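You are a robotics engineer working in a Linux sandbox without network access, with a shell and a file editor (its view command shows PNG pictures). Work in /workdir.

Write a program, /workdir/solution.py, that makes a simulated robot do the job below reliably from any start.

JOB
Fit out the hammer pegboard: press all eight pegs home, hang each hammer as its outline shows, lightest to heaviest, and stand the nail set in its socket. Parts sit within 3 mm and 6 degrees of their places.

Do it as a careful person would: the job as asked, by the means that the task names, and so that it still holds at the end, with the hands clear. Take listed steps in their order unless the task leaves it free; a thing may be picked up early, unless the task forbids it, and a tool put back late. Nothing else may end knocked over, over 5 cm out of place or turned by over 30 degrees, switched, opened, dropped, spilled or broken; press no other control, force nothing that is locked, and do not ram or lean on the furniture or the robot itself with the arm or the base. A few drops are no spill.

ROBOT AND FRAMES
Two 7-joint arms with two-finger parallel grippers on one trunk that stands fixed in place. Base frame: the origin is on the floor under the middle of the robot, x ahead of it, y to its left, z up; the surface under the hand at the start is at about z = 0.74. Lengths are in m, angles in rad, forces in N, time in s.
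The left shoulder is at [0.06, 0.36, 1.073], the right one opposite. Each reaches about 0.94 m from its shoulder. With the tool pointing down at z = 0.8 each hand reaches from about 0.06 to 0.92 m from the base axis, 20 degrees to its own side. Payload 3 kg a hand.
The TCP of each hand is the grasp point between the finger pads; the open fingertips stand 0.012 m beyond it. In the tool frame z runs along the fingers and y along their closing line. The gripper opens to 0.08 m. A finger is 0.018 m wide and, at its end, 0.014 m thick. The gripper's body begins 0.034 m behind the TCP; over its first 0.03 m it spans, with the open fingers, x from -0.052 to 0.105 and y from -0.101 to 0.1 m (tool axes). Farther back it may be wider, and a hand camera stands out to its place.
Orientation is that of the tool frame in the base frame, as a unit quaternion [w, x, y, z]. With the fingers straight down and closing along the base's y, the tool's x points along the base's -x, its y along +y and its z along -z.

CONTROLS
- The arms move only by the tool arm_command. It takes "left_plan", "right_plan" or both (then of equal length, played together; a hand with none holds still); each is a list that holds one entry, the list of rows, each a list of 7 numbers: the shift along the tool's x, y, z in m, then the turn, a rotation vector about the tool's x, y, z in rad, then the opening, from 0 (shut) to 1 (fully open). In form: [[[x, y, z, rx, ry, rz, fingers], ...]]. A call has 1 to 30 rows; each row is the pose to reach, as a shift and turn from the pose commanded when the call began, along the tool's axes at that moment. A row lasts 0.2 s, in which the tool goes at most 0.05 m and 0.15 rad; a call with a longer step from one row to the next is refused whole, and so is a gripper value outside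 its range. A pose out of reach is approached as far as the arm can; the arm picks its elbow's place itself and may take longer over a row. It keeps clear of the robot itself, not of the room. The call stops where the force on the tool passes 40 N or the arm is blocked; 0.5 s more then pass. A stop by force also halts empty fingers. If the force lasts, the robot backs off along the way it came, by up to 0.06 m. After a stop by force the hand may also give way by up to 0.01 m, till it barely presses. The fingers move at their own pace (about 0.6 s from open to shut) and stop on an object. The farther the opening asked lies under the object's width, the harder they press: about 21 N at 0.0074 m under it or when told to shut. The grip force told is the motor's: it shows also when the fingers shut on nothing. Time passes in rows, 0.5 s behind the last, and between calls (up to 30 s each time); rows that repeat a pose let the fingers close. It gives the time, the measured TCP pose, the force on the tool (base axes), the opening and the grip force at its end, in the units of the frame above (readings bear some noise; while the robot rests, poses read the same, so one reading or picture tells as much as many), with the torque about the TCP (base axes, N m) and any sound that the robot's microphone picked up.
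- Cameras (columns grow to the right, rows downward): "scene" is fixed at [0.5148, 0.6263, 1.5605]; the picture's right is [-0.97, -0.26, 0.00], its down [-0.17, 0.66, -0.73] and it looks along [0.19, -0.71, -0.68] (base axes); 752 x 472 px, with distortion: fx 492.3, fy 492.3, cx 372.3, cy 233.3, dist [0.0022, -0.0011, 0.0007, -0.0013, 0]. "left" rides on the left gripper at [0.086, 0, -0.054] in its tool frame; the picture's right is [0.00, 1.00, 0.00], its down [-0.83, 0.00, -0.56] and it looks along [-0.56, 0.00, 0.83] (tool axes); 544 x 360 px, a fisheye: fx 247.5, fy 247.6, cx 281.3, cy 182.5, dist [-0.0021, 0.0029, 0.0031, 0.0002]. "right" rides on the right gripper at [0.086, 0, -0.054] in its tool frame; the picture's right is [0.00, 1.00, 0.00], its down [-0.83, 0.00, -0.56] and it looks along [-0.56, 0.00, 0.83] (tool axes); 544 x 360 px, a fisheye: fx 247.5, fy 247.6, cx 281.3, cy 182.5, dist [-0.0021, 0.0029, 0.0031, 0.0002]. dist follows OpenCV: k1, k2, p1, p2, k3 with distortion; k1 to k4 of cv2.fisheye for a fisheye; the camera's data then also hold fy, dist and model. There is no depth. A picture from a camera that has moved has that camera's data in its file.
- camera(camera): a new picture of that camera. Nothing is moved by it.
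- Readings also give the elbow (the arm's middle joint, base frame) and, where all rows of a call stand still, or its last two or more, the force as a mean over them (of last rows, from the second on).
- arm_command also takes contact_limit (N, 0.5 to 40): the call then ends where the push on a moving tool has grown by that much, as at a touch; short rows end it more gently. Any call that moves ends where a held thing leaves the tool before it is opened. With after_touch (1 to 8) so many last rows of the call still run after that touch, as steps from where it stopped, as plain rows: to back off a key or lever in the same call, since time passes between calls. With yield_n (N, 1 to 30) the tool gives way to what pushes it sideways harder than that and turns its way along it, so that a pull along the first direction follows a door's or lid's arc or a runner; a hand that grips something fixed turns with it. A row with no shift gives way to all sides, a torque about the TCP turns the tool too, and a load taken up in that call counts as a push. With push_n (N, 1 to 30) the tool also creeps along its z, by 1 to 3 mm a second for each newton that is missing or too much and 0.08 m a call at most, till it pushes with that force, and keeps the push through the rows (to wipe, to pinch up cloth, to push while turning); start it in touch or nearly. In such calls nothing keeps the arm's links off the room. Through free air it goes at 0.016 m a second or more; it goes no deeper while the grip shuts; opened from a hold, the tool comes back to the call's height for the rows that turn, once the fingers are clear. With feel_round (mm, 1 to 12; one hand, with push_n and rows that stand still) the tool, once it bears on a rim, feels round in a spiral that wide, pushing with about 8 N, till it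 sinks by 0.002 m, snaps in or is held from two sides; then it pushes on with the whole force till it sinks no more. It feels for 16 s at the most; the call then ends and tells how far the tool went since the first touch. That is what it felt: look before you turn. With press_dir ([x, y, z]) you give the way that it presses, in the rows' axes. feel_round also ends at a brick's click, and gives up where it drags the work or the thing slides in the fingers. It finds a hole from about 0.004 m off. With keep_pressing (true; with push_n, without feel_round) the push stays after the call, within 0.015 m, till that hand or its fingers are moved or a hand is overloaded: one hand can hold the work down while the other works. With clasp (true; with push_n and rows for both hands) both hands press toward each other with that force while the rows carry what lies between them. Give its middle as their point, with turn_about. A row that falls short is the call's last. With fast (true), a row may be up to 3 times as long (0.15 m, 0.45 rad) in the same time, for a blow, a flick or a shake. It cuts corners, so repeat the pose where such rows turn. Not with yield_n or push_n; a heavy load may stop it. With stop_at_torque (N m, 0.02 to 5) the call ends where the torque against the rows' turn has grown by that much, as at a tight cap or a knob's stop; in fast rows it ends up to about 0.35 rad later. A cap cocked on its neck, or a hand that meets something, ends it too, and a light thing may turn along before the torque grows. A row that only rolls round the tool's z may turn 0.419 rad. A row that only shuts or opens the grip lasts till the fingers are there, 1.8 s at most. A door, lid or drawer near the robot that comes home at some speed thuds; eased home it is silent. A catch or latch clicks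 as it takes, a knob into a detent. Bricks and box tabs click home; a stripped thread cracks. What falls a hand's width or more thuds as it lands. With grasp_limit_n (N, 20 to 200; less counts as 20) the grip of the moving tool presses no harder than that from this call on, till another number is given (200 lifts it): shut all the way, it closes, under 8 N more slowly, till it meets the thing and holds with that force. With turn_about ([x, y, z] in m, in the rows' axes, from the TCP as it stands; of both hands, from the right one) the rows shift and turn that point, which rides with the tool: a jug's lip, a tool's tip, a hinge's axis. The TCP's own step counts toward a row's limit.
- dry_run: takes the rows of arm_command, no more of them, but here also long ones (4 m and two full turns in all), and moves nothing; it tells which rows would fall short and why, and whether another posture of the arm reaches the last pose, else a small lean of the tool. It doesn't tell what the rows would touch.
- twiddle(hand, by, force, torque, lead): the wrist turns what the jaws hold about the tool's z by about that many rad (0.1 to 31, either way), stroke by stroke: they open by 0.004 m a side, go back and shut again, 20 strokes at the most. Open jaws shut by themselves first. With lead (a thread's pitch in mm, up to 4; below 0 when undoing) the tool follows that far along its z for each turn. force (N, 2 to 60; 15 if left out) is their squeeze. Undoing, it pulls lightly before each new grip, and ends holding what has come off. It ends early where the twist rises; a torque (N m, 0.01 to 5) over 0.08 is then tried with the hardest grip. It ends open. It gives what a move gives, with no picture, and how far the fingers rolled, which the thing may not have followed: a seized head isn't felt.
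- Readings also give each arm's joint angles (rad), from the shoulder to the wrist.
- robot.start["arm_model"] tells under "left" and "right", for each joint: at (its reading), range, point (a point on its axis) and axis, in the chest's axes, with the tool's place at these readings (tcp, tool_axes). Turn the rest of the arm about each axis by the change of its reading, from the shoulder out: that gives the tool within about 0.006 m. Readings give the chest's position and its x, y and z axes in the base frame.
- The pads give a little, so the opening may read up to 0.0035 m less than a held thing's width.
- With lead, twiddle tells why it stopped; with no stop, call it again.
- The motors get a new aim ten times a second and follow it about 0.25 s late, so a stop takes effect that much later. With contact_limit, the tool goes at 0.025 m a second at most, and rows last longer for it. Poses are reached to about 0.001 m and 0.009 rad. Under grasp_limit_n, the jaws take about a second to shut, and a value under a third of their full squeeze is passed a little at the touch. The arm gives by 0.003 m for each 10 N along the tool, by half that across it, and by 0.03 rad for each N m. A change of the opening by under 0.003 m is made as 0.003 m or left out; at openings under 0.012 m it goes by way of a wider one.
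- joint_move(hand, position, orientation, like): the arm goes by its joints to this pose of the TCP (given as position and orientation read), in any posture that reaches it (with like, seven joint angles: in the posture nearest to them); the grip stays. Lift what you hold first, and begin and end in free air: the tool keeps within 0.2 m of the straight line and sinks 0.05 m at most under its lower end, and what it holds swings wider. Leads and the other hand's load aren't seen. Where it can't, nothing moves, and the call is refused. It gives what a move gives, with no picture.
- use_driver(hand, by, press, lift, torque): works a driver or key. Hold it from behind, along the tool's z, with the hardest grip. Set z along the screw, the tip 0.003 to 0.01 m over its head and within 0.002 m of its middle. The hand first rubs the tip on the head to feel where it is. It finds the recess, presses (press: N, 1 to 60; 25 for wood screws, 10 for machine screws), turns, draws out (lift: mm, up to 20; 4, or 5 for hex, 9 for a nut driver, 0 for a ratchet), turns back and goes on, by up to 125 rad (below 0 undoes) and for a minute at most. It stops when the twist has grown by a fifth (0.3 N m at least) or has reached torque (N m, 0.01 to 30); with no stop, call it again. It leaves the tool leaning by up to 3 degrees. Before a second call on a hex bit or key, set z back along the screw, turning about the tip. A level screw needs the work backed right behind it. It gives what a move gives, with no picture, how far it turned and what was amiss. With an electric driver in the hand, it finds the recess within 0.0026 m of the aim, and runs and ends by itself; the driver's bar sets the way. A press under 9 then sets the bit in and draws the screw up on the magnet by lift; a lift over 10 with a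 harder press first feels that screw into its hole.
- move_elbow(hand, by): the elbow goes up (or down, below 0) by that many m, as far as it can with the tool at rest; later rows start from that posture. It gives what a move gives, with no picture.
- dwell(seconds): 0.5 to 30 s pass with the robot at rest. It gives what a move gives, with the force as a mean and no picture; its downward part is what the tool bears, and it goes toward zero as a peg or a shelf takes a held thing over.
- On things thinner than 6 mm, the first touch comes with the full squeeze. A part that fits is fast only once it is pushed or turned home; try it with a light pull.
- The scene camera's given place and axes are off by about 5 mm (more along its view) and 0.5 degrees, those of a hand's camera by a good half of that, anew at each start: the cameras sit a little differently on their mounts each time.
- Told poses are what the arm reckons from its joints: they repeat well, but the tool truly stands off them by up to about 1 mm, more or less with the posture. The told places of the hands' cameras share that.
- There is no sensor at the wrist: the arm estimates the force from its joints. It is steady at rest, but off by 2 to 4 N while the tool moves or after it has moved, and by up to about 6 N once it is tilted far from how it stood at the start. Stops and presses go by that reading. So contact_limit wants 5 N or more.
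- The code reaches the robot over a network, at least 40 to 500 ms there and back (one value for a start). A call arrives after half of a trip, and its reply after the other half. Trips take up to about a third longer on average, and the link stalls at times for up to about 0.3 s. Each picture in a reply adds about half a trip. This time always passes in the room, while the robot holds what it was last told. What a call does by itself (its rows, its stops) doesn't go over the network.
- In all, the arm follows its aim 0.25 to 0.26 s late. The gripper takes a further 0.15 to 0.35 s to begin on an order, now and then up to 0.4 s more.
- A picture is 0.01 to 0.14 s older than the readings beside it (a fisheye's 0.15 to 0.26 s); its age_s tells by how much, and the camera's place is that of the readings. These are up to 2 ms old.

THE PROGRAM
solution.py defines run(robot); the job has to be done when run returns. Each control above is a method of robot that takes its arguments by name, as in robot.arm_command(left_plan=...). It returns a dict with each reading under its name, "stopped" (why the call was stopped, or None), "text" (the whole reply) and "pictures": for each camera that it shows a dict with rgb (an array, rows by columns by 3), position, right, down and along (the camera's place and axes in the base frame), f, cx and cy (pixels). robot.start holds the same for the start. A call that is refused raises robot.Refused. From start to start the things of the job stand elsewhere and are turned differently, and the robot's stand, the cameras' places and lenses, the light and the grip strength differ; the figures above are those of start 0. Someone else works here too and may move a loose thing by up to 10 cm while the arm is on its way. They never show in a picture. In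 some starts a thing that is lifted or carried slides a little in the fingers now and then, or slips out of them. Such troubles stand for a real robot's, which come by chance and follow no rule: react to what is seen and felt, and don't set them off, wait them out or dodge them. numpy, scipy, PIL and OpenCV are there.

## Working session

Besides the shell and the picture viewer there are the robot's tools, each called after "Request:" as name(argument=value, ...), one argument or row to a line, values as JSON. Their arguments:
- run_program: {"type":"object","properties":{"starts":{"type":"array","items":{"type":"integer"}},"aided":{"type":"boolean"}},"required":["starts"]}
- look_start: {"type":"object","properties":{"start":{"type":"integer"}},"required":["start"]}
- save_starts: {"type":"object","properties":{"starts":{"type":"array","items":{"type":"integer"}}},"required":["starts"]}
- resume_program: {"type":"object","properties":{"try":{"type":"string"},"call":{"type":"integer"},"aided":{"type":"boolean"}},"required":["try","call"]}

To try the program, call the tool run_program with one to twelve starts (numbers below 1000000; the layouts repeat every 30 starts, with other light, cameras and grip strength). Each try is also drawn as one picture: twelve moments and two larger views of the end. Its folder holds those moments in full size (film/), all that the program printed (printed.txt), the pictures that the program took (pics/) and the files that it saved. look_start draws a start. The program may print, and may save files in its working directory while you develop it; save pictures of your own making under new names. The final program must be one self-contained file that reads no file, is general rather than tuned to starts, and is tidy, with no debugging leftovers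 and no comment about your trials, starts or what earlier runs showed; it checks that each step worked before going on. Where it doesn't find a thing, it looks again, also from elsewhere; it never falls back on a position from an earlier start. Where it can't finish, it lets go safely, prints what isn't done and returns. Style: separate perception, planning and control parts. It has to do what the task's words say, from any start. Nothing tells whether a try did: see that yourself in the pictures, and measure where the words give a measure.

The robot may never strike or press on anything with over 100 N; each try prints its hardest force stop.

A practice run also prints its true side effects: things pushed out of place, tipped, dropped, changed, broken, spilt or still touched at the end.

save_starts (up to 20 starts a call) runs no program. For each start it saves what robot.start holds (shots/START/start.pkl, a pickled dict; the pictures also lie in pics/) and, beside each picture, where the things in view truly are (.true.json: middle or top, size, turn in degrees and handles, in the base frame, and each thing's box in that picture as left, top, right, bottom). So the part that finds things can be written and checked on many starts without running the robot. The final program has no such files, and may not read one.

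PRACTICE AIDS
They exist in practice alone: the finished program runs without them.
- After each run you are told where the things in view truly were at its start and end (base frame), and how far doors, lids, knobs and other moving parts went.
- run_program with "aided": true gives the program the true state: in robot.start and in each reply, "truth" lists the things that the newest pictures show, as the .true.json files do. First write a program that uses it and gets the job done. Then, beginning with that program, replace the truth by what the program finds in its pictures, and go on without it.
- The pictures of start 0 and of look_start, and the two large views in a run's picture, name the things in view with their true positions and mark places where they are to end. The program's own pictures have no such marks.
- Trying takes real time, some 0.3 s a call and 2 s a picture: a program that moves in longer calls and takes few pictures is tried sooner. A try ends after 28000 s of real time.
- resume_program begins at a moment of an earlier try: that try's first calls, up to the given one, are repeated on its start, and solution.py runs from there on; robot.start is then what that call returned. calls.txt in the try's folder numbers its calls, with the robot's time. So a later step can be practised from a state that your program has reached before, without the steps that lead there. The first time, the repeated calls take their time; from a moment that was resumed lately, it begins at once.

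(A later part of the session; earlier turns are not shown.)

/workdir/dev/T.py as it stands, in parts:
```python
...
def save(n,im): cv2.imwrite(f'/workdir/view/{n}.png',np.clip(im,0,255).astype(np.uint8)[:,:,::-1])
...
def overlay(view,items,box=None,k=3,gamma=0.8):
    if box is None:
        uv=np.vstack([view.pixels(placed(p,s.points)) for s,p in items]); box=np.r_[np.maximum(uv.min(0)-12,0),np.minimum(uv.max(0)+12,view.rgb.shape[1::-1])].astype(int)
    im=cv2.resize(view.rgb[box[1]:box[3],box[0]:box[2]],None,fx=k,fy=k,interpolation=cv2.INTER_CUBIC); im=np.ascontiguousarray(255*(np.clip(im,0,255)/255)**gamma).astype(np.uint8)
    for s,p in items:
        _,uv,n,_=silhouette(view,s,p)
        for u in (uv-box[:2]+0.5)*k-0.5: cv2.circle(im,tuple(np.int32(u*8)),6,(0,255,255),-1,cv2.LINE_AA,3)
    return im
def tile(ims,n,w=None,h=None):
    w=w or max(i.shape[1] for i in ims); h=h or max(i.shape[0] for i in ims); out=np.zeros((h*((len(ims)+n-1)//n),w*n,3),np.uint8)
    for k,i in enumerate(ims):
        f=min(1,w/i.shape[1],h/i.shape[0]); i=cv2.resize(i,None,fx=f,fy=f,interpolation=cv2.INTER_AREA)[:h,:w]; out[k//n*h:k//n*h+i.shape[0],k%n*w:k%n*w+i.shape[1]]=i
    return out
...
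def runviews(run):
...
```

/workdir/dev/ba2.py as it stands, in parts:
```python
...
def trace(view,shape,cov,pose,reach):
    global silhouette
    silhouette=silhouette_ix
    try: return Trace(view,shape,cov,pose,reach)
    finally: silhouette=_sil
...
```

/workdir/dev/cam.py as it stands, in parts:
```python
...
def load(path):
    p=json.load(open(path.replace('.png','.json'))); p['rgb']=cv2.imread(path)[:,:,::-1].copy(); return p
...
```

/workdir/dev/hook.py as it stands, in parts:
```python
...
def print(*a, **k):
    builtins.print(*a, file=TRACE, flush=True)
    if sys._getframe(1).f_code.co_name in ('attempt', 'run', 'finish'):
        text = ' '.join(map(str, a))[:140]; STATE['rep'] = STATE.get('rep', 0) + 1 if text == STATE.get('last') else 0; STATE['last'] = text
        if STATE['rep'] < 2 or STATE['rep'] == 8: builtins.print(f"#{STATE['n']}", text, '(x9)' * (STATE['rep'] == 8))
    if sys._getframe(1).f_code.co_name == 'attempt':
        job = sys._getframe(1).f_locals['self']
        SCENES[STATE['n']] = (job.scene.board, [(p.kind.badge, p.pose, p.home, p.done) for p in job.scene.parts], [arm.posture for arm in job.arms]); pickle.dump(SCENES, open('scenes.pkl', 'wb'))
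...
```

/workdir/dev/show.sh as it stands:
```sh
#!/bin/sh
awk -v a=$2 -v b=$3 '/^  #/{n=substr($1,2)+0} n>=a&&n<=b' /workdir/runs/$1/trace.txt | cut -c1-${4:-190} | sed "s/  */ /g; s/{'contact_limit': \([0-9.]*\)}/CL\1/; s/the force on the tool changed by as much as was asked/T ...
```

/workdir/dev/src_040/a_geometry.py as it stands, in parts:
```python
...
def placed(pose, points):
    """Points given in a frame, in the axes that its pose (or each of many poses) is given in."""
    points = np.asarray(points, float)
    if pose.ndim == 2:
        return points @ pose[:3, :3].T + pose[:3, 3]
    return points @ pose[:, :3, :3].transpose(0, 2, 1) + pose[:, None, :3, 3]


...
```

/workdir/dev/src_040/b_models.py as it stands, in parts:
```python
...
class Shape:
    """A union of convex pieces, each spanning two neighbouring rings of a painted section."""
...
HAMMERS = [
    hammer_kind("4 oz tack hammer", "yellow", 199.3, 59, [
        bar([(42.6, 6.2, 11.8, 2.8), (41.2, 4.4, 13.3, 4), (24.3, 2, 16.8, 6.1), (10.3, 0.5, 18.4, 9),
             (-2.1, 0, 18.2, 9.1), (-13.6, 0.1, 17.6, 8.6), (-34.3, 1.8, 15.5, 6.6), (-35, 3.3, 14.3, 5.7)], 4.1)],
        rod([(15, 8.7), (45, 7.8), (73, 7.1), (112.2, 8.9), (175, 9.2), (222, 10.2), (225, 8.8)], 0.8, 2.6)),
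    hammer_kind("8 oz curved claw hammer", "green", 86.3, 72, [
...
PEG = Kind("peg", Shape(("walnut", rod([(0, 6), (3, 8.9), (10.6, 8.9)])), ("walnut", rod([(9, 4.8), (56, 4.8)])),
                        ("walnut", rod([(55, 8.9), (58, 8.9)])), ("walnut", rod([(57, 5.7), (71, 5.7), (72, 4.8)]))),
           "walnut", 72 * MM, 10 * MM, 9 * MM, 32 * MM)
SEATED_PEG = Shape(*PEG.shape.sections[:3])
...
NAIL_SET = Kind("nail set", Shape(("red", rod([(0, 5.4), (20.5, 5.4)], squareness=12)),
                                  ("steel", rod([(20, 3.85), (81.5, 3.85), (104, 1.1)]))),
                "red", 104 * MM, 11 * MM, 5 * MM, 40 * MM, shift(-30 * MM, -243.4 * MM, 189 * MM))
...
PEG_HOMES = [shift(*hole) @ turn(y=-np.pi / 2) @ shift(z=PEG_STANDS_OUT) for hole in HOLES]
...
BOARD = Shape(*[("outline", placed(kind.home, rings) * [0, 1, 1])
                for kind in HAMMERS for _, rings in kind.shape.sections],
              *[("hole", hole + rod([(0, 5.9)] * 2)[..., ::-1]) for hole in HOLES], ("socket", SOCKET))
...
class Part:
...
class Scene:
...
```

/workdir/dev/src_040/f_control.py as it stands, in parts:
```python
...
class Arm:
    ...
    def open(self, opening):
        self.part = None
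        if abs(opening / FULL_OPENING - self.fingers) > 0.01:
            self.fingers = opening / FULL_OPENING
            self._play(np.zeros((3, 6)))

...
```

```bash
cd /workdir && grep -n "fit_board" runs/043_start106126/trace.txt | cut -c1-120; dev/show.sh 043_start106126 366 392; echo ...; dev/show.sh 043_start106126 420 524 | head -150
```

```text
1:fit_board s=0.98 v=0.74 w=0.97 [919.1  83.9 736.3] yaw 0.43 (0.2s)
22:fit_board s=0.99 v=0.24 w=0.98 [918.6  84.8 738.7] yaw 0.26 (0.2s)
41:fit_board s=0.98 v=0.48 w=0.97 [920.8  87.6 743.5] yaw 0.22 (0.1s)
49:fit_board s=0.99 v=0.70 w=0.98 [922.2  87.9 744. ] yaw 0.16 (0.1s)
70:fit_board s=0.97 v=0.57 w=0.97 [921.2  87.7 744. ] yaw 0.27 (0.2s)
78:fit_board s=0.98 v=0.66 w=0.97 [921.2  87.8 744.4] yaw 0.35 (0.1s)
98:fit_board s=0.99 v=0.39 w=0.98 [920.   85.1 741.3] yaw 0.11 (0.2s)
106:fit_board s=0.99 v=0.46 w=0.98 [920.2  85.4 742.1] yaw 0.24 (0.2s)
132:fit_board s=0.92 v=0.23 w=0.92 [920.6  86.  738.9] yaw 0.37 (0.2s)
141:fit_board s=0.95 v=0.36 w=0.95 [920.3  86.6 739.1] yaw 0.45 (0.2s)
164:fit_board s=0.94 v=0.40 w=0.92 [921.8  86.5 738.8] yaw 0.51 (0.1s)
172:fit_board s=0.98 v=0.52 w=0.98 [921.7  87.3 738.7] yaw 0.59 (0.2s)
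196:fit_board s=0.97 v=0.36 w=0.97 [922.6  87.4 738.5] yaw 0.77 (0.1s)
204:fit_board s=0.98 v=0.46 w=0.98 [922.4  87.4 738.7] yaw 0.55 (0.1s)
228:fit_board s=0.97 v=0.21 w=0.96 [921.2  86.9 738.7] yaw -0.26 (0.1s)
236:fit_board s=0.98 v=0.21 w=0.97 [921.   86.7 738.8] yaw -0.32 (0.2s)
260:fit_board s=0.99 v=0.20 w=0.99 [921.6  87.3 738.7] yaw 0.53 (0.2s)
268:fit_board s=0.99 v=0.39 w=0.99 [921.6  87.5 738. ] yaw 0.35 (0.2s)
299:fit_board s=0.99 v=0.34 w=0.98 [923.9  86.7 740.3] yaw 0.08 (0.1s)
358:fit_board s=0.98 v=0.44 w=0.97 [923.3  86.  740.2] yaw 0.13 (0.2s)
388:fit_board s=0.94 v=0.32 w=0.93 [922.5  85.9 739.9] yaw 0.22 (0.2s)
440:fit_board s=0.50 v=0.09 w=0.48 [917.7  84.8 743.2] yaw 0.51 (0.1s)
446:fit_board s=0.50 v=0.10 w=0.34 [915.1  83.9 743.4] yaw 0.25 (0.1s)
452:fit_board s=0.49 v=0.09 w=0.34 [915.3  84.2 743.6] yaw 0.20 (0.1s)
458:fit_board s=0.48 v=0.09 w=0.31 [914.7  83.8 743.5] yaw 0.32 (0.1s)
464:fit_board s=0.44 v=0.09 w=0.27 [915.5  85.  742.7] yaw 0.42 (0.1s)
470:fit_board s=0.45 v=0.09 w=0.27 [915.   84.3 743.1] yaw 0.47 (0.1s)
476:fit_board s=0.48 v=0.10 w=0.26 [915.8  84.6 743. ] yaw 0.25 (0.2s)
482:fit_board s=0.48 v=0.09 w=0.33 [915.9  84.7 743.3] yaw 0.41 (0.1s)
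488:fit_board s=0.47 v=0.09 w=0.33 [914.7  84.1 743.3] yaw 0.30 (0.1s)
494:fit_board s=0.43 v=0.09 w=0.30 [915.8  85.  742.8] yaw 0.45 (0.1s)
526:fit_board s=0.99 v=0.19 w=0.99 [919.2  89.6 744.2] yaw 0.61 (0.2s)
540:fit_board s=0.99 v=0.31 w=0.99 [917.6  84.6 737.3] yaw 0.01 (0.2s)
543:fit_board s=0.99 v=0.31 w=0.99 [917.6  84.6 737.3] yaw 0.01 (0.1s)
551:fit_board s=0.96 v=0.35 w=0.93 [920.1  83.6 739.4] yaw 0.30 (0.1s)
554:fit_board s=0.96 v=0.35 w=0.94 [920.1  83.6 739.4] yaw 0.29 (0.1s)
578:fit_board s=0.34 v=0.08 w=0.22 [918.2  85.7 738.4] yaw 0.58 (0.1s)
603:fit_board s=0.99 v=0.31 w=0.98 [917.2  84.3 737.7] yaw -0.03 (0.2s)
606:fit_board s=0.99 v=0.31 w=0.99 [917.1  84.3 737.6] yaw -0.03 (0.2s)
614:fit_board s=0.96 v=0.35 w=0.95 [919.8  83.2 739.4] yaw 0.29 (0.2s)
617:fit_board s=0.97 v=0.35 w=0.95 [919.8  83.3 739.3] yaw 0.29 (0.1s)
 #366 t=733 joint r [718.9 85. 841.8] F[0.5, -0.5, -1.1] o42.6 
seen ['wh 0.81/0.88']
update white [ 0. -2.3 0.4 0.3 -0. 0. ] 
gap 5.3
 #369 t=738 arm_c r [732.7 83.1 809.5] F[-0.6, -1.3, 0.8] o42.6 CL15 
 #370 t=742 arm_c r [746.9 83.6 777.2] F[-0.3, 1.0, -0.5] o42.6 CL9.0 
 #371 t=744 arm_c r [747. 83.3 777.3] F[-1.2, 1.8, -1.3] o19.7 
 #372 t=745 arm_c r [747.6 83.1 786.8] F[1.5, -0.4, -3.5] o20.0 
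 #373 t=747 arm_c r [746.9 82.8 795.9] F[1.4, 0.2, -6.4] o19.7 
 #374 t=749 arm_c r [746.5 83.1 856.2] F[0.5, 0.2, -5.2] o19.7 
 #375 t=751 joint r [728. 39.7 911.7] F[-0.6, 0.1, -5.3] o19.7 
 #376 t=752 joint r [725.4 -3.6 951.3] F[-0.8, 0.1, -6.1] o19.7 
 #377 t=754 joint r [746.6 -48.2 966.8] F[-1.7, -0.8, -5.6] o19.7 
 #378 t=756 joint r [783.8 -91.4 965.6] F[-2.5, -0.7, -6.0] o19.7 
 #379 t=758 arm_c r [814. -91.3 965.5] F[-2.9, -0.4, -5.2] o19.7 CL15 
fit_held white s=0.92 v=0.45 w=0.89 moved [-1. -0.1 0.7 0.2 13. 0.8] (0.1s)
fit_board s=0.50 v=0.09 w=0.48 [917.7 84.8 743.2] yaw 0.51 (0.1s)
16 oz cross peen hammer: the board doesn't show as it should
 #382 t=761 arm_c r [784.3 -91.6 965.9] F[-1.2, -1.0, -5.7] o19.7 
 #383 t=763 joint r [785.5 -91.3 965.5] F[-3.1, -0.4, -5.9] o19.7 
 #384 t=765 arm_c r [815.5 -91.2 965.5] F[-2.1, 0.3, -7.2] o19.7 CL15 
fit_held white s=0.93 v=0.45 w=0.91 moved [ 0. 0. -0. 0. 0.1 0. ] (0.1s)
fit_board s=0.50 v=0.10 w=0.34 [915.1 83.9 743.4] yaw 0.25 (0.1s)
16 oz cross peen hammer: the board doesn't show as it should
 #387 t=768 arm_c r [785.2 -90.7 965.8] F[-1.1, -1.1, -6.0] o19.7 
 #388 t=769 joint r [785.4 -91. 965.4] F[-1.4, -1.3, -6.2] o19.7 
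 #389 t=771 arm_c r [815.3 -91.3 964.9] F[-2.8, 0.2, -6.6] o19.7 CL15 
fit_held white s=0.96 v=0.45 w=0.94 moved [-0.1 0. -0. 0. 0.1 -0. ] (0.0s)
fit_board s=0.49 v=0.09 w=0.34 [915.3 84.2 743.6] yaw 0.20 (0.1s)
16 oz cross peen hammer: the board doesn't show as it should
 #392 t=774 arm_c r [784.8 -91. 965.4] F[-2.5, -0.5, -6.7] o19.7 
...
 #422 t=813 arm_c r [785.1 -91.1 965.8] F[-3.0, -0.4, -6.6] o19.7 
 #423 t=814 joint r [784.8 -91.1 965.6] F[-2.0, -0.4, -6.3] o19.7 
 #424 t=816 arm_c r [815. -91.5 965.1] F[-2.0, -0.9, -5.1] o19.7 CL15 
fit_held white s=0.95 v=0.45 w=0.94 moved [-0.2 0. -0. 0. 0.2 0. ] (0.1s)
fit_board s=0.43 v=0.09 w=0.30 [915.8 85. 742.8] yaw 0.45 (0.1s)
16 oz cross peen hammer: the board doesn't show as it should
 #427 t=819 arm_c r [784.9 -91.1 965.2] F[-0.7, -2.5, -6.8] o19.7 
fit_held white s=0.93 v=0.45 w=0.93 moved [ 0.1 0. 0. 0. -0. -0.3] (0.1s)
 #430 t=823 joint r [733.8 -25.1 953.1] F[-1.5, -2.2, -6.0] o19.7 
 #431 t=825 joint r [725.7 33.6 905. ] F[-1.4, -1.3, -4.0] o19.7 
 #432 t=827 joint r [746.1 85.3 835.9] F[-1.1, -0.5, -5.5] o19.7 
 #433 t=829 arm_c r [745.9 84.7 797.7] F[-1.0, 0.9, -4.6] o19.7 CL15 
 #434 t=833 arm_c r [746.4 85.3 775.7] F[0.1, 0.1, -4.6] o19.7 CL9.0 
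 #435 t=835 arm_c r [746.4 85.3 775.7] F[0.5, -0.4, 0.3] o42.9 
 #436 t=838 arm_c r [704.6 84.9 832.6] F[-1.2, -0.4, -1.3] o42.9 
plan_fetch right red cost 1.38 (0.4s)
 #437 t=840 arm_c r [704.5 85.6 832.5] F[-1.6, -0.3, -1.3] o34.8 
 #438 t=841 joint r [724. -38.1 830.1] F[0.7, -0.1, -2.1] o34.8 
 #439 t=843 joint r [ 744. -161.2 829.4] F[-0.5, 0.3, 0.4] o34.8 
 #440 t=845 joint r [ 763.4 -285.1 827.7] F[-0.1, 2.1, 0.1] o34.8 
seen ['re 0.91/1.00']
update red [ 0. 0.9 0.6 -0.6 -0. 0. ] 
gap 3.1
 #443 t=849 arm_c r [ 769.6 -284.5 793.5] F[0.1, 0.4, 1.4] o34.8 CL15 
 #444 t=854 arm_c r [ 774.8 -284. 758.3] F[1.1, -0.9, 0.4] o34.8 CL9.0 
 #445 t=856 arm_c r [ 774.8 -284. 758.3] F[1.1, -0.9, 0.4] o10.7 
 #446 t=857 arm_c r [ 775. -284.3 769.2] F[-0.2, 0.3, -0.2] o10.7 
 #447 t=858 arm_c r [ 774.6 -284.2 778.3] F[1.1, -0.6, -1.0] o10.7 
 #448 t=860 arm_c r [ 774.8 -284. 838.9] F[1.5, -0.2, -1.6] o10.7 
 #449 t=862 joint r [ 782.1 -257.4 867.3] F[0.8, -0.6, -1.5] o10.7 
 #450 t=864 joint r [ 790.4 -232. 895.3] F[0.0, -0.9, -1.0] o10.7 
 #451 t=866 joint r [ 798. -205.5 923.5] F[-0.8, -0.4, -1.8] o10.7 
 #452 t=868 joint r [ 806.3 -178.9 951.3] F[-1.5, -0.1, -1.3] o10.4 
 #453 t=869 joint r [ 812.2 -157.9 974.4] F[-1.0, -2.2, -1.5] o10.4 
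 #454 t=872 arm_c r [ 856.8 -157.6 973.8] F[-3.0, -0.6, 0.2] o10.4 CL15 
fit_held red s=1.00 v=0.75 w=1.00 moved [-0.7 0. 0.5 -0.1 1. -0. ] (0.1s)
fit_board s=0.99 v=0.19 w=0.99 [919.2 89.6 744.2] yaw 0.61 (0.2s)
gap 6.0
 #457 t=875 arm_c r [ 888. -153.9 977.8] F[-3.1, 0.4, -1.1] o10.4 
 #458 t=882 arm_c r [ 888.5 -153.5 921.9] F[-3.0, -1.1, 6.6] o10.4 CL9.0 
 #459 t=884 arm_c r [ 888.5 -153.6 921.9] F[-1.4, -0.7, 0.5] o35.4 
 #460 t=886 arm_c r [ 818.7 -154.8 918.8] F[-0.5, -0.4, 0.0] o35.4 
fit_placed red s=0.82 v=1.00 w=0.63 off [-0.2 0.4 -0.3 -0. -0.2 0.8] (0.0s)
misplacement 0.18 (0.0s)
 #463 t=890 joint r [ 701.3 -240.5 988.8] F[-1.0, -0.6, 0.8] o35.4 
 #464 t=892 joint r [ 584.4 -326.7 1059.1] F[0.9, -0.3, -0.1] o35.4 
 #465 t=893 joint r [ 467. -414. 1129.3] F[2.4, 0.9, 0.6] o35.4 
 #466 t=895 joint r [ 349.8 -499.6 1200.1] F[1.7, 1.5, -0.9] o35.4 
 #467 t=898 joint l [ 562.4 358.7 1162.4] F[1.4, 0.4, -1.6] o42.3 
 #468 t=900 joint l [ 775.9 216.4 1122.4] F[-0.2, 0.4, 1.9] o42.3 
fit_board s=0.99 v=0.31 w=0.99 [917.6 84.6 737.3] yaw 0.01 (0.2s)
fit_placed yellow s=1.00 v=0.69 w=1.00 off [ 2.3 1.1 -0.6 0.2 0.5 0.6] (0.1s)
misplacement 0.57 (0.0s)
fit_board s=0.99 v=0.31 w=0.99 [917.6 84.6 737.3] yaw 0.01 (0.1s)
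fit_placed green s=0.98 v=0.71 w=0.97 off [ 2.6 -0.9 -1.9 0. 0.2 0.8] (0.1s)
misplacement 0.77 (0.0s)
 #471 t=904 joint l [ 546. 368.6 1164.8] F[-0.2, 2.4, -0.6] o42.3 
 #472 t=906 joint l [ 350.4 499. 1199.5] F[0.2, 0.6, -0.5] o42.3 
 #473 t=908 joint r [ 510.6 -328. 1170.9] F[0.6, 1.1, 0.1] o35.4 
 #474 t=910 joint r [ 652.3 -176.1 1144.9] F[0.8, 1.7, -0.7] o35.4 
 #475 t=913 joint r [ 777. -44.1 1122.9] F[-0.5, 0.5, -0.7] o35.4 
fit_board s=0.96 v=0.35 w=0.93 [920.1 83.6 739.4] yaw 0.30 (0.1s)
fit_placed black s=0.93 v=0.81 w=0.91 off [-0.8 1.2 -0.2 -0.9 -0.3 -0.9] (0.2s)
misplacement 0.43 (0.0s)
fit_board s=0.96 v=0.35 w=0.94 [920.1 83.6 739.4] yaw 0.29 (0.1s)
fit_placed red s=0.95 v=1.00 w=0.94 off [-0.4 -0.7 -1. 0.1 -0.1 -0.4] (0.0s)
misplacement 0.43 (0.0s)
plan_fetch right white cost 0.80 (0.4s)
 #478 t=917 arm_c r [ 776.6 -44.6 1123.1] F[0.0, 0.3, -1.4] o42.6 
 #479 t=919 joint r [ 760.3 -6.9 1040.3] F[-0.3, -0.4, 0.6] o42.6 
 #480 t=921 joint r [745.7 25.3 970.5] F[-1.0, -0.1, 0.2] o42.6 
 #481 t=923 joint r [730.8 58. 899.4] F[-0.2, 0.0, -0.1] o42.6 
 #482 t=924 joint r [719. 85.6 841.1] F[-0.8, 1.1, -0.4] o42.6 
seen ['wh 0.82/0.88']
update white [ 0. -1.2 0.3 0.1 -0. 0. ] 
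gap 5.3
 #485 t=928 arm_c r [733.1 84.1 809.1] F[-0.7, 0.2, -0.6] o42.6 CL15 
 #486 t=933 arm_c r [747.1 84.2 776.9] F[0.4, -0.9, -0.7] o42.6 CL9.0 
 #487 t=935 arm_c r [747. 84.3 776.9] F[0.7, -0.2, -0.2] o19.7 
 #488 t=936 arm_c r [747. 83.5 785.7] F[-0.9, 0.2, -4.3] o20.0 
 #489 t=937 arm_c r [746.5 83.6 795.1] F[-1.5, -0.9, -6.9] o20.0 
 #490 t=940 arm_c r [746.8 83.8 856.4] F[-0.4, 1.4, -6.2] o20.0 
 #491 t=942 joint r [727.9 40.2 911.7] F[-0.8, -0.3, -5.7] o20.0 
 #492 t=943 joint r [725.5 -3.9 950.7] F[-1.2, 0.2, -5.5] o20.0 
 #493 t=945 joint r [746.4 -47.3 966. ] F[-1.8, -1.2, -7.2] o20.0 
 #494 t=947 joint r [784.2 -91.6 965.3] F[-3.6, 0.9, -4.7] o20.0 
 #495 t=949 arm_c r [813.8 -91.6 964.9] F[-5.1, -0.3, -6.2] o20.0 CL15 
fit_held white s=0.91 v=0.43 w=0.87 moved [ 1.2 0. -1.3 -0.5 15.5 -0.9] (0.5s)
fit_board s=0.34 v=0.08 w=0.22 [918.2 85.7 738.4] yaw 0.58 (0.1s)
16 oz cross peen hammer: the board doesn't show as it should
 #498 t=952 arm_c r [784.6 -91.8 965.8] F[-2.2, -0.2, -6.1] o20.0 
16 oz cross peen hammer: the right arm refused a move: it found no way there; nothing moved
fit_held white s=0.97 v=0.44 w=0.96 moved [ 1. 0.1 0. 0. -1. -0.4] (0.1s)
 #501 t=960 joint r [733.9 -26.3 954.8] F[-1.7, -2.4, -6.0] o20.0 
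 #502 t=962 joint r [726.2 33.4 907.3] F[-0.9, -2.0, -6.4] o20.0 
 #503 t=964 joint r [747.3 84.7 838.8] F[-1.9, -0.4, -5.3] o20.0 
 #504 t=966 arm_c r [747.4 84.8 800.5] F[0.2, -0.6, -5.8] o20.0 CL15 
 #505 t=970 arm_c r [747.7 84.6 779.5] F[0.3, -0.8, -6.6] o20.0 CL9.0 
 #506 t=972 arm_c r [747.9 84.9 779.4] F[0.1, 0.6, -0.8] o42.9 
 #507 t=974 arm_c r [704.3 83.7 834.5] F[-0.8, -0.5, -2.0] o42.9 
 #508 t=976 joint r [601.5 -87.4 941.1] F[2.0, 0.2, -0.2] o42.9 
 #509 t=979 joint r [ 483.5 -280.6 1062.8] F[0.4, 2.4, -0.1] o42.9 
 #510 t=981 joint r [ 350.1 -500. 1199.6] F[-0.7, 1.2, 0.2] o42.9 
 #511 t=984 joint l [ 562. 358.4 1161.6] F[0.4, 0.4, -0.8] o42.3 
 #512 t=985 joint l [ 775.6 216.2 1123.9] F[0.6, 0.6, 2.0] o42.3 
fit_board s=0.99 v=0.31 w=0.98 [917.2 84.3 737.7] yaw -0.03 (0.2s)
fit_placed yellow s=1.00 v=0.70 w=1.00 off [ 2.6 1.1 -0.7 0.3 0.5 1. ] (0.1s)
misplacement 0.63 (0.0s)
fit_board s=0.99 v=0.31 w=0.99 [917.1 84.3 737.6] yaw -0.03 (0.2s)
fit_placed green s=0.96 v=0.69 w=0.96 off [ 3.3 -0.9 -2.2 0. 0.3 1.1] (0.1s)
misplacement 0.90 (0.0s)
 #515 t=990 joint l [ 545. 369. 1164.3] F[-0.5, -0.7, -0.5] o42.3 
 #516 t=992 joint l [ 349.8 499.5 1199.9] F[1.5, 1.5, -1.2] o42.3 
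 #517 t=994 joint r [ 510.9 -327.6 1170.5] F[0.0, 0.0, 1.0] o42.9 
 #518 t=996 joint r [ 653.1 -176.4 1145. ] F[0.8, -0.4, 0.0] o42.9 
 #519 t=998 joint r [ 777.9 -45.2 1123. ] F[-0.3, 0.8, -1.5] o42.9 
fit_board s=0.96 v=0.35 w=0.95 [919.8 83.2 739.4] yaw 0.29 (0.2s)
fit_placed black s=0.94 v=0.80 w=0.92 off [-0.7 1.2 -0.3 -0.9 -0.3 -0.7] (0.2s)
misplacement 0.41 (0.0s)
fit_board s=0.97 v=0.35 w=0.95 [919.8 83.3 739.3] yaw 0.29 (0.1s)
fit_placed red s=0.97 v=1.00 w=0.97 off [-0.4 -0.7 -0.9 0. 0. -0.2] (0.0s)
misplacement 0.40 (0.0s)
 #522 t=1002 joint r [ 635.8 -198.2 1148.4] F[0.7, 2.3, -0.1] o42.9 
 #523 t=1005 joint r [ 492.7 -347.7 1174.6] F[0.5, 1.3, -0.7] o42.9 
 #524 t=1006 joint r [ 350.3 -500.3 1199.8] F[0.4, 0.9, -0.1] o42.9 
Not done: 16 oz cross peen hammer.
calls 524 t 1006.3 cpu 63.511541604
```

View /workdir/runs/043_start106126/film.png

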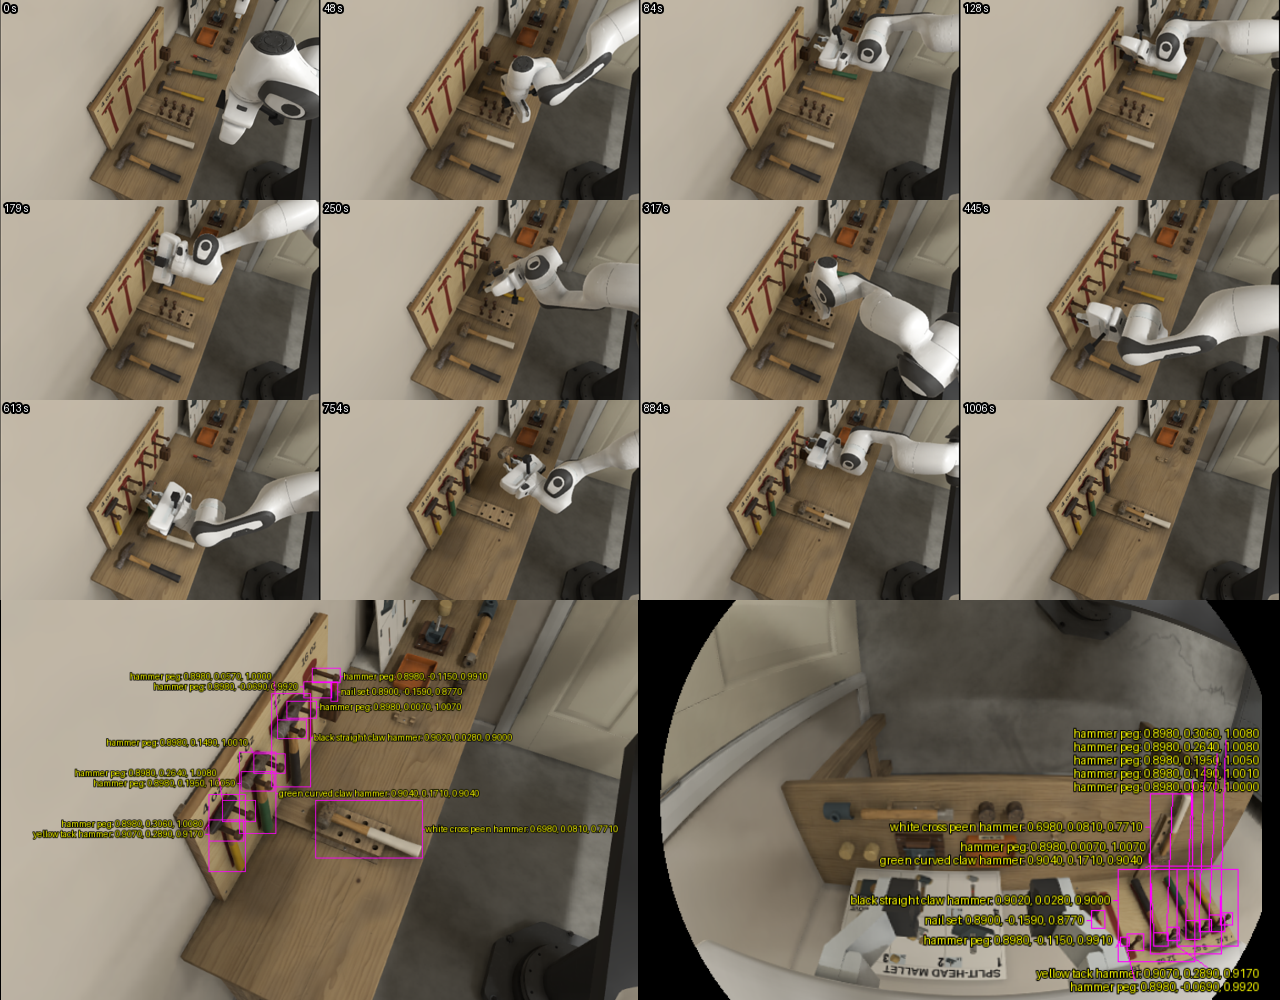

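```bash
cd /workdir && cat > dev/bf.py <<'EOF'
exec(open('/workdir/dev/T.py').read())
run=sys.argv[1]
S,L,V=runviews(run)
SC=pickle.load(open(glob.glob(f'/workdir/runs/{run}*/scenes.pkl')[0],'rb'))
def scene_at(n):
    board,parts,_=SC[n]
    kinds={k.badge:k for k in HAMMERS+[PEG,NAIL_SET]}
    return Scene(board,[Part(kinds[b],p,h,d) for b,p,h,d in parts])
ims=[]
for n in map(int,sys.argv[2:]):
    v=V[n]; sc=scene_at(n)
    row=Shape(*[(paint, placed(h, rings)) for h in PEG_HOMES for paint, rings in SEATED_PEG.sections])
    ims.append(overlay(v,[],box=np.array([0,0,544,360]),k=1.5))
    ims.append(overlay(v,[(BOARD,sc.board),(row,sc.board)],box=np.array([0,0,544,360]),k=1.5))
save('a',tile(ims,2))
EOF
python3 dev/bf.py 043_start106126 381 497
```

```text
(no output)
```

View /workdir/view/a.png

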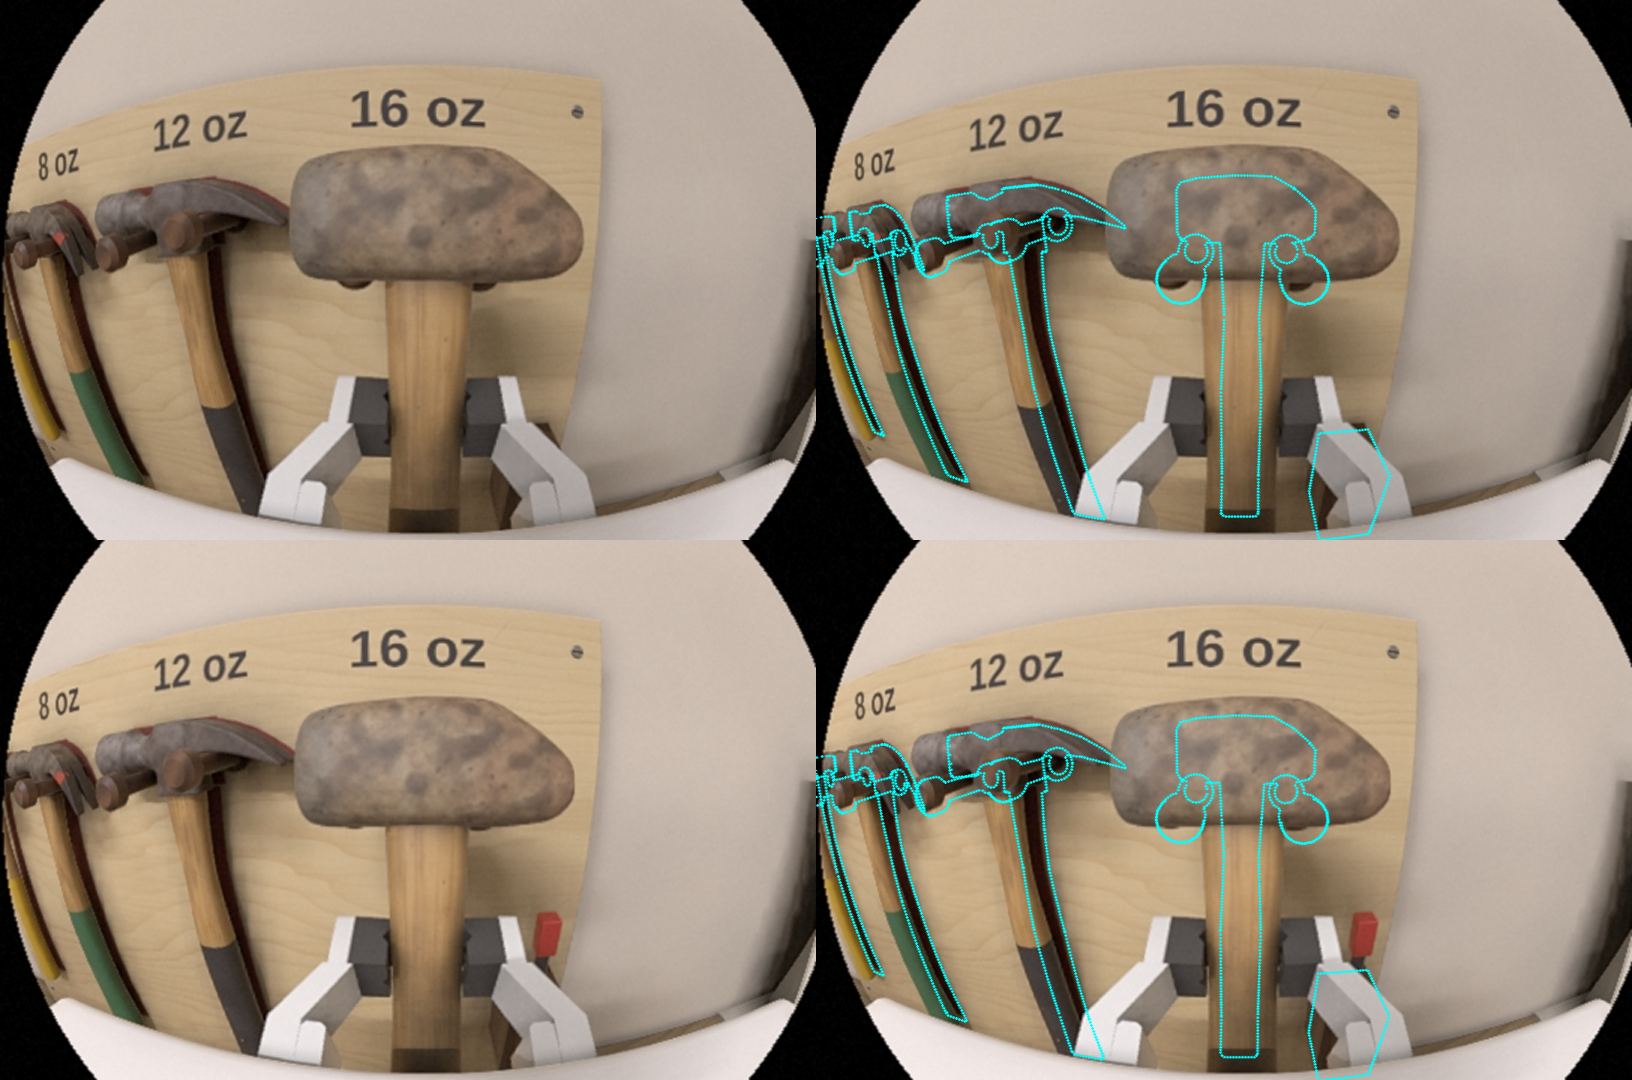

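```bash
cd /workdir && ls runs/*/trace.txt | wc -l; ls runs/*/log.pkl | awk -F/ '{print substr($2,1,3)}' | uniq -c | tr '\n' ' '; du -sh runs; df -h /workdir | tail -1; nproc; python3 - <<'EOF'
import glob,re,collections,numpy as np
D=collections.defaultdict(list)
for f in sorted(glob.glob('/workdir/runs/*/trace.txt')):
    L=open(f).read().split('\n')
    for i,l in enumerate(L):
        m=re.match(r'fit_board s=([\d.]+) v=([\d.]+) w=([\d.]+)',l)
        if m:
            p=re.match(r'fit_held (\w+)',L[i-1])
            k=p.group(1) if p else 'other'
            D[k].append((float(m.group(1)),float(m.group(2)),float(m.group(3)),f.split('/')[3]))
for k,v in D.items():
    a=np.array([x[:3] for x in v]); print(k,len(a),'s pct',np.percentile(a[:,0],[0,1,5,25,50]).round(2),'v pct',np.percentile(a[:,1],[0,5,50,95]).round(2))
    print('   low:',[(x[3],x[0],x[1]) for x in v if x[0]<0.8 and not x[3].startswith('043')][:25])
EOF
```

```text
148
      1 004       1 005       1 007       1 009       1 010       1 011       1 012       1 013       4 014       1 015       6 017      12 018      12 020       4 021       4 022       5 023      12 024       6 025       6 026      12 027       2 029      12 030       6 031       6 032      12 033       6 034       1 035       1 036       6 037       6 038       4 039       2 043 9.4G	runs
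/dev/vda        252G   13G   69G  16% /
2
other 1636 s pct [0.74 0.87 0.93 0.98 0.99] v pct [0.13 0.18 0.3  0.77]
   low: [('024_start37222', 0.74, 0.24), ('031_start28', 0.79, 0.24)]
walnut 823 s pct [0.73 0.82 0.89 0.93 0.96] v pct [0.13 0.18 0.32 0.56]
   low: [('026_start9', 0.73, 0.18), ('031_start29', 0.76, 0.18), ('034_start5', 0.78, 0.21), ('037_start9', 0.75, 0.18), ('039_start5', 0.77, 0.21)]
yellow 97 s pct [0.94 0.95 0.97 0.99 0.99] v pct [0.32 0.33 0.33 0.35]
   low: []
green 105 s pct [0.89 0.9  0.93 0.96 0.97] v pct [0.38 0.39 0.42 0.46]
   low: []
black 101 s pct [0.89 0.9  0.93 0.96 0.97] v pct [0.23 0.27 0.3  0.35]
   low: []
red 87 s pct [0.88 0.89 0.92 0.93 0.95] v pct [0.09 0.1  0.1  0.18]
   low: []
white 110 s pct [0.34 0.43 0.48 0.91 0.96] v pct [0.04 0.07 0.09 0.12]
   low: [('026_start9', 0.75, 0.09), ('027_start46146', 0.79, 0.07), ('033_start70380', 0.74, 0.04), ('037_start9', 0.79, 0.09)]
```

```bash
cd /workdir && cat src/e_passages.py | sed -n 1,190p
```

```text
END_ON = -np.pi / 2
HOVER = 0.07
SAFE_FROM_EDGE = FURNITURE["table"][..., 0].min() + 0.12
BENCH_MIDDLE = (-0.2, -0.27), (-0.17, 0.27)
TIP_GAP = 2.5 * MM
FINGER_PLAY, LEAST_PLAY = 16 * MM, 9 * MM
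PEG_GRIP_DEPTH = 28 * MM
PEG_ROLLS = np.radians([90, -90, 60, -60, 120, -120, 0, 180])
PEG_TILTS = (0, 0.12, -0.12, 0.24, -0.24)
LOOK_GAP = 0.012    # between a peg's tip and the board for the last look
HANDLE_OUT = shift(z=-0.02) @ turn(y=0.02) @ shift(z=0.02)    # keeps the handle off the board till it is let go
HANGING_DEPTHS = {"yellow": 60, "green": 72, "black": 74, "white": 72}
# How far from its centre of mass each part can be gripped without tipping in the fingers.
LEVERS = {"yellow": 75, "green": 38, "black": 25, "white": 19, "walnut": 12, "red": 30}


def grasp_at(depth, lean, offset=0.0, camera_over_top=False):
    """The tool in a part's frame: so far from the top, its fingers leaning from square-on toward the top."""
    return shift(-offset, 0, -depth) @ turn(y=np.pi / 2 - lean) @ turn(z=np.pi * camera_over_top)


def low_grasp(part, board, depth, lean, camera_over_top=False):
    """A grasp of a part with the fingertips just over the top that it lies on, or short of the board."""
    spot = placed(inv(board) @ part.pose, (0, 0, -depth))
    room = min(spot[2] - top_under(spot), max(part.kind.rest_height, 13 * MM * (part.kind is NAIL_SET)))
    tips = (12 * np.cos(lean) + 9 * abs(np.sin(lean))) * MM + TIP_GAP
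    return grasp_at(depth, lean, np.clip(tips - room, 0, 0.8 * tips), camera_over_top)


def homing_grasps(part, board):
    """The grasps in which a part can go home, each with a cost."""
    if part.kind in HAMMERS:    # under the pegs, with the palm tipped away from them and the camera over the head
        depth = HANGING_DEPTHS[part.kind.badge] * MM
        return [(low_grasp(part, board, depth, lean, True), 0) for lean in (0.47, 0.36)]
    if part.kind is NAIL_SET:    # with the fingertips on the cap, which leaves the palm room before the pegs
        return [(low_grasp(part, board, depth * MM, lean), 0.5 * abs(lean) + cost)
                for depth, cost in ((11, 0), (8, 0.3)) for lean in (0, 0.15, -0.15, -0.3)]
    return [(grasp_at(PEG_GRIP_DEPTH, END_ON + tilt), 2 * abs(tilt)) for tilt in PEG_TILTS]


def carrying_grasps(part, board):
    """The grasps in which a lying part hangs about level, each with a cost."""
    depth = {PEG: PEG_GRIP_DEPTH, NAIL_SET: 0.02}.get(part.kind, part.kind.balance)
    extras = (0, 0.005, -0.009, -0.016, 0.025, 0.045) if part.kind is NAIL_SET else (0, 0.005)
    ways = [(0.15, True, 0), (0.5, True, 0), (0, False, 0.3)]
    if part.kind not in HAMMERS:
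        ways += [(-0.35, True, 2), (-0.7, False, 2), (0, True, 2), (0.4, False, 2.5)]
    grasps = [(low_grasp(part, board, depth + extra, lean, over), cost + 60 * abs(extra))
              for extra in extras for lean, over, cost in ways]
    if part.kind is PEG:    # end to end, which needs no room beside it
        grasps += [(shift(*low_grasp(part, board, PEG.length / 2, lean)[:3, 3]) @ LYING @ turn(z=side) @ turn(y=lean),
                    3 + abs(lean)) for lean in np.linspace(-0.8, 0.8, 7) for side in (np.pi / 2, -np.pi / 2)]
    return grasps


def opening_for(kind, grasp):
    return min(kind.span(grasp) + FINGER_PLAY * (1 if kind is PEG else 1.5), FULL_OPENING)


def moved(pose, board, x=0.0, y=0.0, z=0.0):
    """A pose shifted along the board's axes."""
    return shift(*board[:3, :3] @ [x, y, z]) @ pose


def backed(tool, by=HOVER):
    return tool @ shift(z=-by)


def unhanging_passages(part, grasp, board):
    """To a hanging hammer, with the hand square to it or else to the board, and off its pegs with it."""
    tools, at_home = [part.pose @ grasp], board @ part.home @ grasp
    if norm(step_between(tools[0], at_home)[3:]) < 0.3:
        tools.append(shift(*(tools[0] - at_home)[:3, 3]) @ at_home)
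    rise, aside = way_over_knobs(part, grasp)
    off = [moved(at_home, board, x, aside, rise) for x in (0, -0.11)]
    return [Passage([moved(tool, board, x=-0.085), tool, moved(tool, board, z=4 * MM), *off],
                    opening_for(part.kind, grasp), part, grasp, slice(3, None), cost)
            for cost, tool in enumerate(tools)]


def picking_passages(part, pose, grasp, board, cost=0.0):
    """To a part that has this pose, and away with it: off its pegs, straight up, or out from under what is over it."""
    if part.home is not None:
        return unhanging_passages(part, grasp, board)
    tool, opening = pose @ grasp, opening_for(part.kind, grasp)
    if is_upright(pose):
        return [Passage([backed(tool, 0.08), tool, moved(tool, board, z=0.085)], opening, part, grasp, None, cost)
                for tool in pose @ SPINS @ grasp]
    lifts = (((0, 10), (0, 20), (0, 80)), ((-8, 6), (-10, 20), (-10, 80)), ((-8, 6), (-50, 15), (-50, 80)),
             ((0, 20 if part.kind in HAMMERS else 42), (0, 50), (0, 80)))
    openings = (opening, 0), (min(part.kind.span(grasp) + LEAST_PLAY, opening), 1.5)
    return [Passage([backed(tool), tool] + [moved(tool, board, x * MM, 0, z * MM) for x, z in lift],
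                    opening, part, grasp, slice(2, None), cost + extra + 0.1 * index)
            for opening, extra in openings for index, lift in enumerate(lifts)]


def freeing_passages(part, board):
    """To a part that is hemmed in or propped up, with little play for the fingers, and up past what it touches."""
    kind, passages = part.kind, []
    for share, lean, over in product((0, 0.35, 0.7, 1), (0.15, 0.5), (True, False)):
        depth = kind.balance + share * LEVERS[kind.badge] * MM
        for cost, grasp in enumerate([low_grasp(part, board, depth, lean, over), grasp_at(depth, lean, 7 * MM, over)]):
            tool = part.pose @ grasp
            poses = [backed(tool), tool, moved(tool, board, -0.005, 0, 0.045), moved(tool, board, -0.02, 0, 0.09)]
            passages.append(Passage(poses, kind.width + LEAST_PLAY, part, grasp, slice(2, None), cost + share))
    return passages


def pinching_holds(part, board):
    """Yields tool poses that have a lying part between the fingers, each with an opening and a cost."""
    kind = part.kind
    spots = list(product((0.45, 0.57, 0.7, 0.85 if kind in HAMMERS else 0.77), (0, 0.4, 0.8)))
    if kind not in HAMMERS:
        spots += product((0.1, 0.3), (0, -0.4, -0.8))
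    for (share, lean), over in product(spots, (False, True)):
        grasp = low_grasp(part, board, share * kind.length, lean, over)
        yield part.pose @ grasp, opening_for(kind, grasp), share + abs(lean)


def pinning_holds(part, board):
    """Yields the same with the fingertips on top of the part: both of them, or one where the palm has no room."""
    kind, local = part.kind, inv(board) @ part.pose
    ways = [(0, roll, edge) for roll, edge in ((0, 0), (0, 6), (0, -6), (np.pi, 0))]
    ways += [(lean, 0, 9) for lean in (0.3, 0.55)] + [(lean, np.pi, 9) for lean in (0.4, 0.8, 0.92)]
    hands = [(0, 0), (FULL_OPENING, 47), (FULL_OPENING, -47)]
    for depth in np.array([0.1, 0.4, 0.7]) * kind.length:
        height = placed(local, kind.skin[abs(kind.skin[:, 2] + depth) < 9 * MM])[:, 2].max() + 2 * MM
        spot = board @ shift(*placed(local, (0, 0, -depth))[:2], height)
        for heading, (opening, finger), (lean, roll, edge) in product(np.linspace(-0.5, 0.5, 7) * np.pi, hands, ways):
            tip = shift(-edge * MM, finger * MM, -12 * MM)
            cost = 1 + lean + 0.03 * abs(edge) + 0.01 * abs(finger) + 0.2 * abs(heading) + 9 * abs(depth - kind.balance)
            yield spot @ turn(z=heading) @ turn(y=np.pi - lean) @ tip @ turn(z=roll), opening, cost


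def useful_strokes(part, board, room, scraping):
    """Shifts along the top that take a part toward the bench's middle or to where the hand has room, with costs.

    They are those that keep it clear of other things or, with scraping, those that don't.
    """
    kind, along = part.kind, np.arctan2(*part.pose[1::-1, 2])
    hands = np.array([placed(grasp, hand_points(opening_for(kind, grasp)))
                      for grasp, _ in carrying_grasps(part, board)[:3]])
    strokes = []
    for aside, length in product(np.arange(-3, 5) * np.pi / 4, (0.03, 0.05, 0.08)):
        stroke = length * turn(z=along + aside)[:3, 0]
        end = shift(*stroke) @ part.pose
        spots = placed(inv(board) @ [part.pose, end], [(0, 0, -kind.balance)])[:, 0, :2]
        before, after = norm(spots - np.clip(spots, *BENCH_MIDDLE))
        cramped = room.gaps(placed(end, hands), without=part).max() < 4 * MM
        if spots[1, 0] > min(spots[0, 0] - 5 * MM, SAFE_FROM_EDGE) and (after < before or not cramped):
            gap = room.gap_along([shift(*0.3 * stroke) @ part.pose, end], kind.skin, part)
            if scraping == (gap < Planner.LEAST_GAP):
                strokes.append((stroke, 30 * (after - before) + 5 * cramped + 8 * length - 200 * min(gap, 0)))
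    return strokes


def sliding_passages(part, scene, scraping=False):
    """To a lying part, and on with it along the top, the cheapest first.

    Sideways, a peg has to be pinched, since it would roll, and a hammer pinned, since it would twist the grip.
    """
    board, room = scene.board, Room(scene)
    strokes, passages = useful_strokes(part, board, room, scraping), []
    for grips, holds in ((True, pinching_holds(part, board)), (False, pinning_holds(part, board))):
        for tool, opening, cost in holds:
            hand, grasp = hand_points(opening), inv(part.pose) @ tool
            if room.gaps(placed(np.array([tool, backed(tool)]), hand), without=part).min() < Planner.LEAST_GAP:
                continue
            for stroke, extra in strokes:
                lengthwise = abs(stroke @ part.pose[:3, 2]) > 0.8 * norm(stroke)
                if lengthwise or part.kind is NAIL_SET or grips == (part.kind is PEG):
                    poses = [backed(tool), tool, shift(*stroke) @ tool]
                    passages.append(Passage(poses, opening, part, grasp, None, cost + extra, grips=grips))
    return sorted(passages, key=lambda passage: passage.cost)[:1500]


def laying_passage(part, pose, grasp, board, cost=0.0):
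    """Down with a part to this pose, and away without it."""
    tool = pose @ grasp
    return Passage([moved(tool, board, z=0.06), moved(tool, board, z=0.022), tool, backed(tool)],
                   opening_for(part.kind, grasp), part, grasp, slice(2), cost, inv(board) @ pose)


def pressing_passage(part, home, grasp, board, cost=0.0):
    """Straight into a hole, on till the palm bears on the knob, and straight back."""
    tenon, palm_gap = PEG.length - PEG_STANDS_OUT, PALM_DEPTH + grasp[2, 3]
    outs = (tenon + 0.07, tenon + LOOK_GAP, -max(palm_gap, 0), 0.07)
    return Passage([board @ home @ shift(z=out) @ grasp for out in outs],
```

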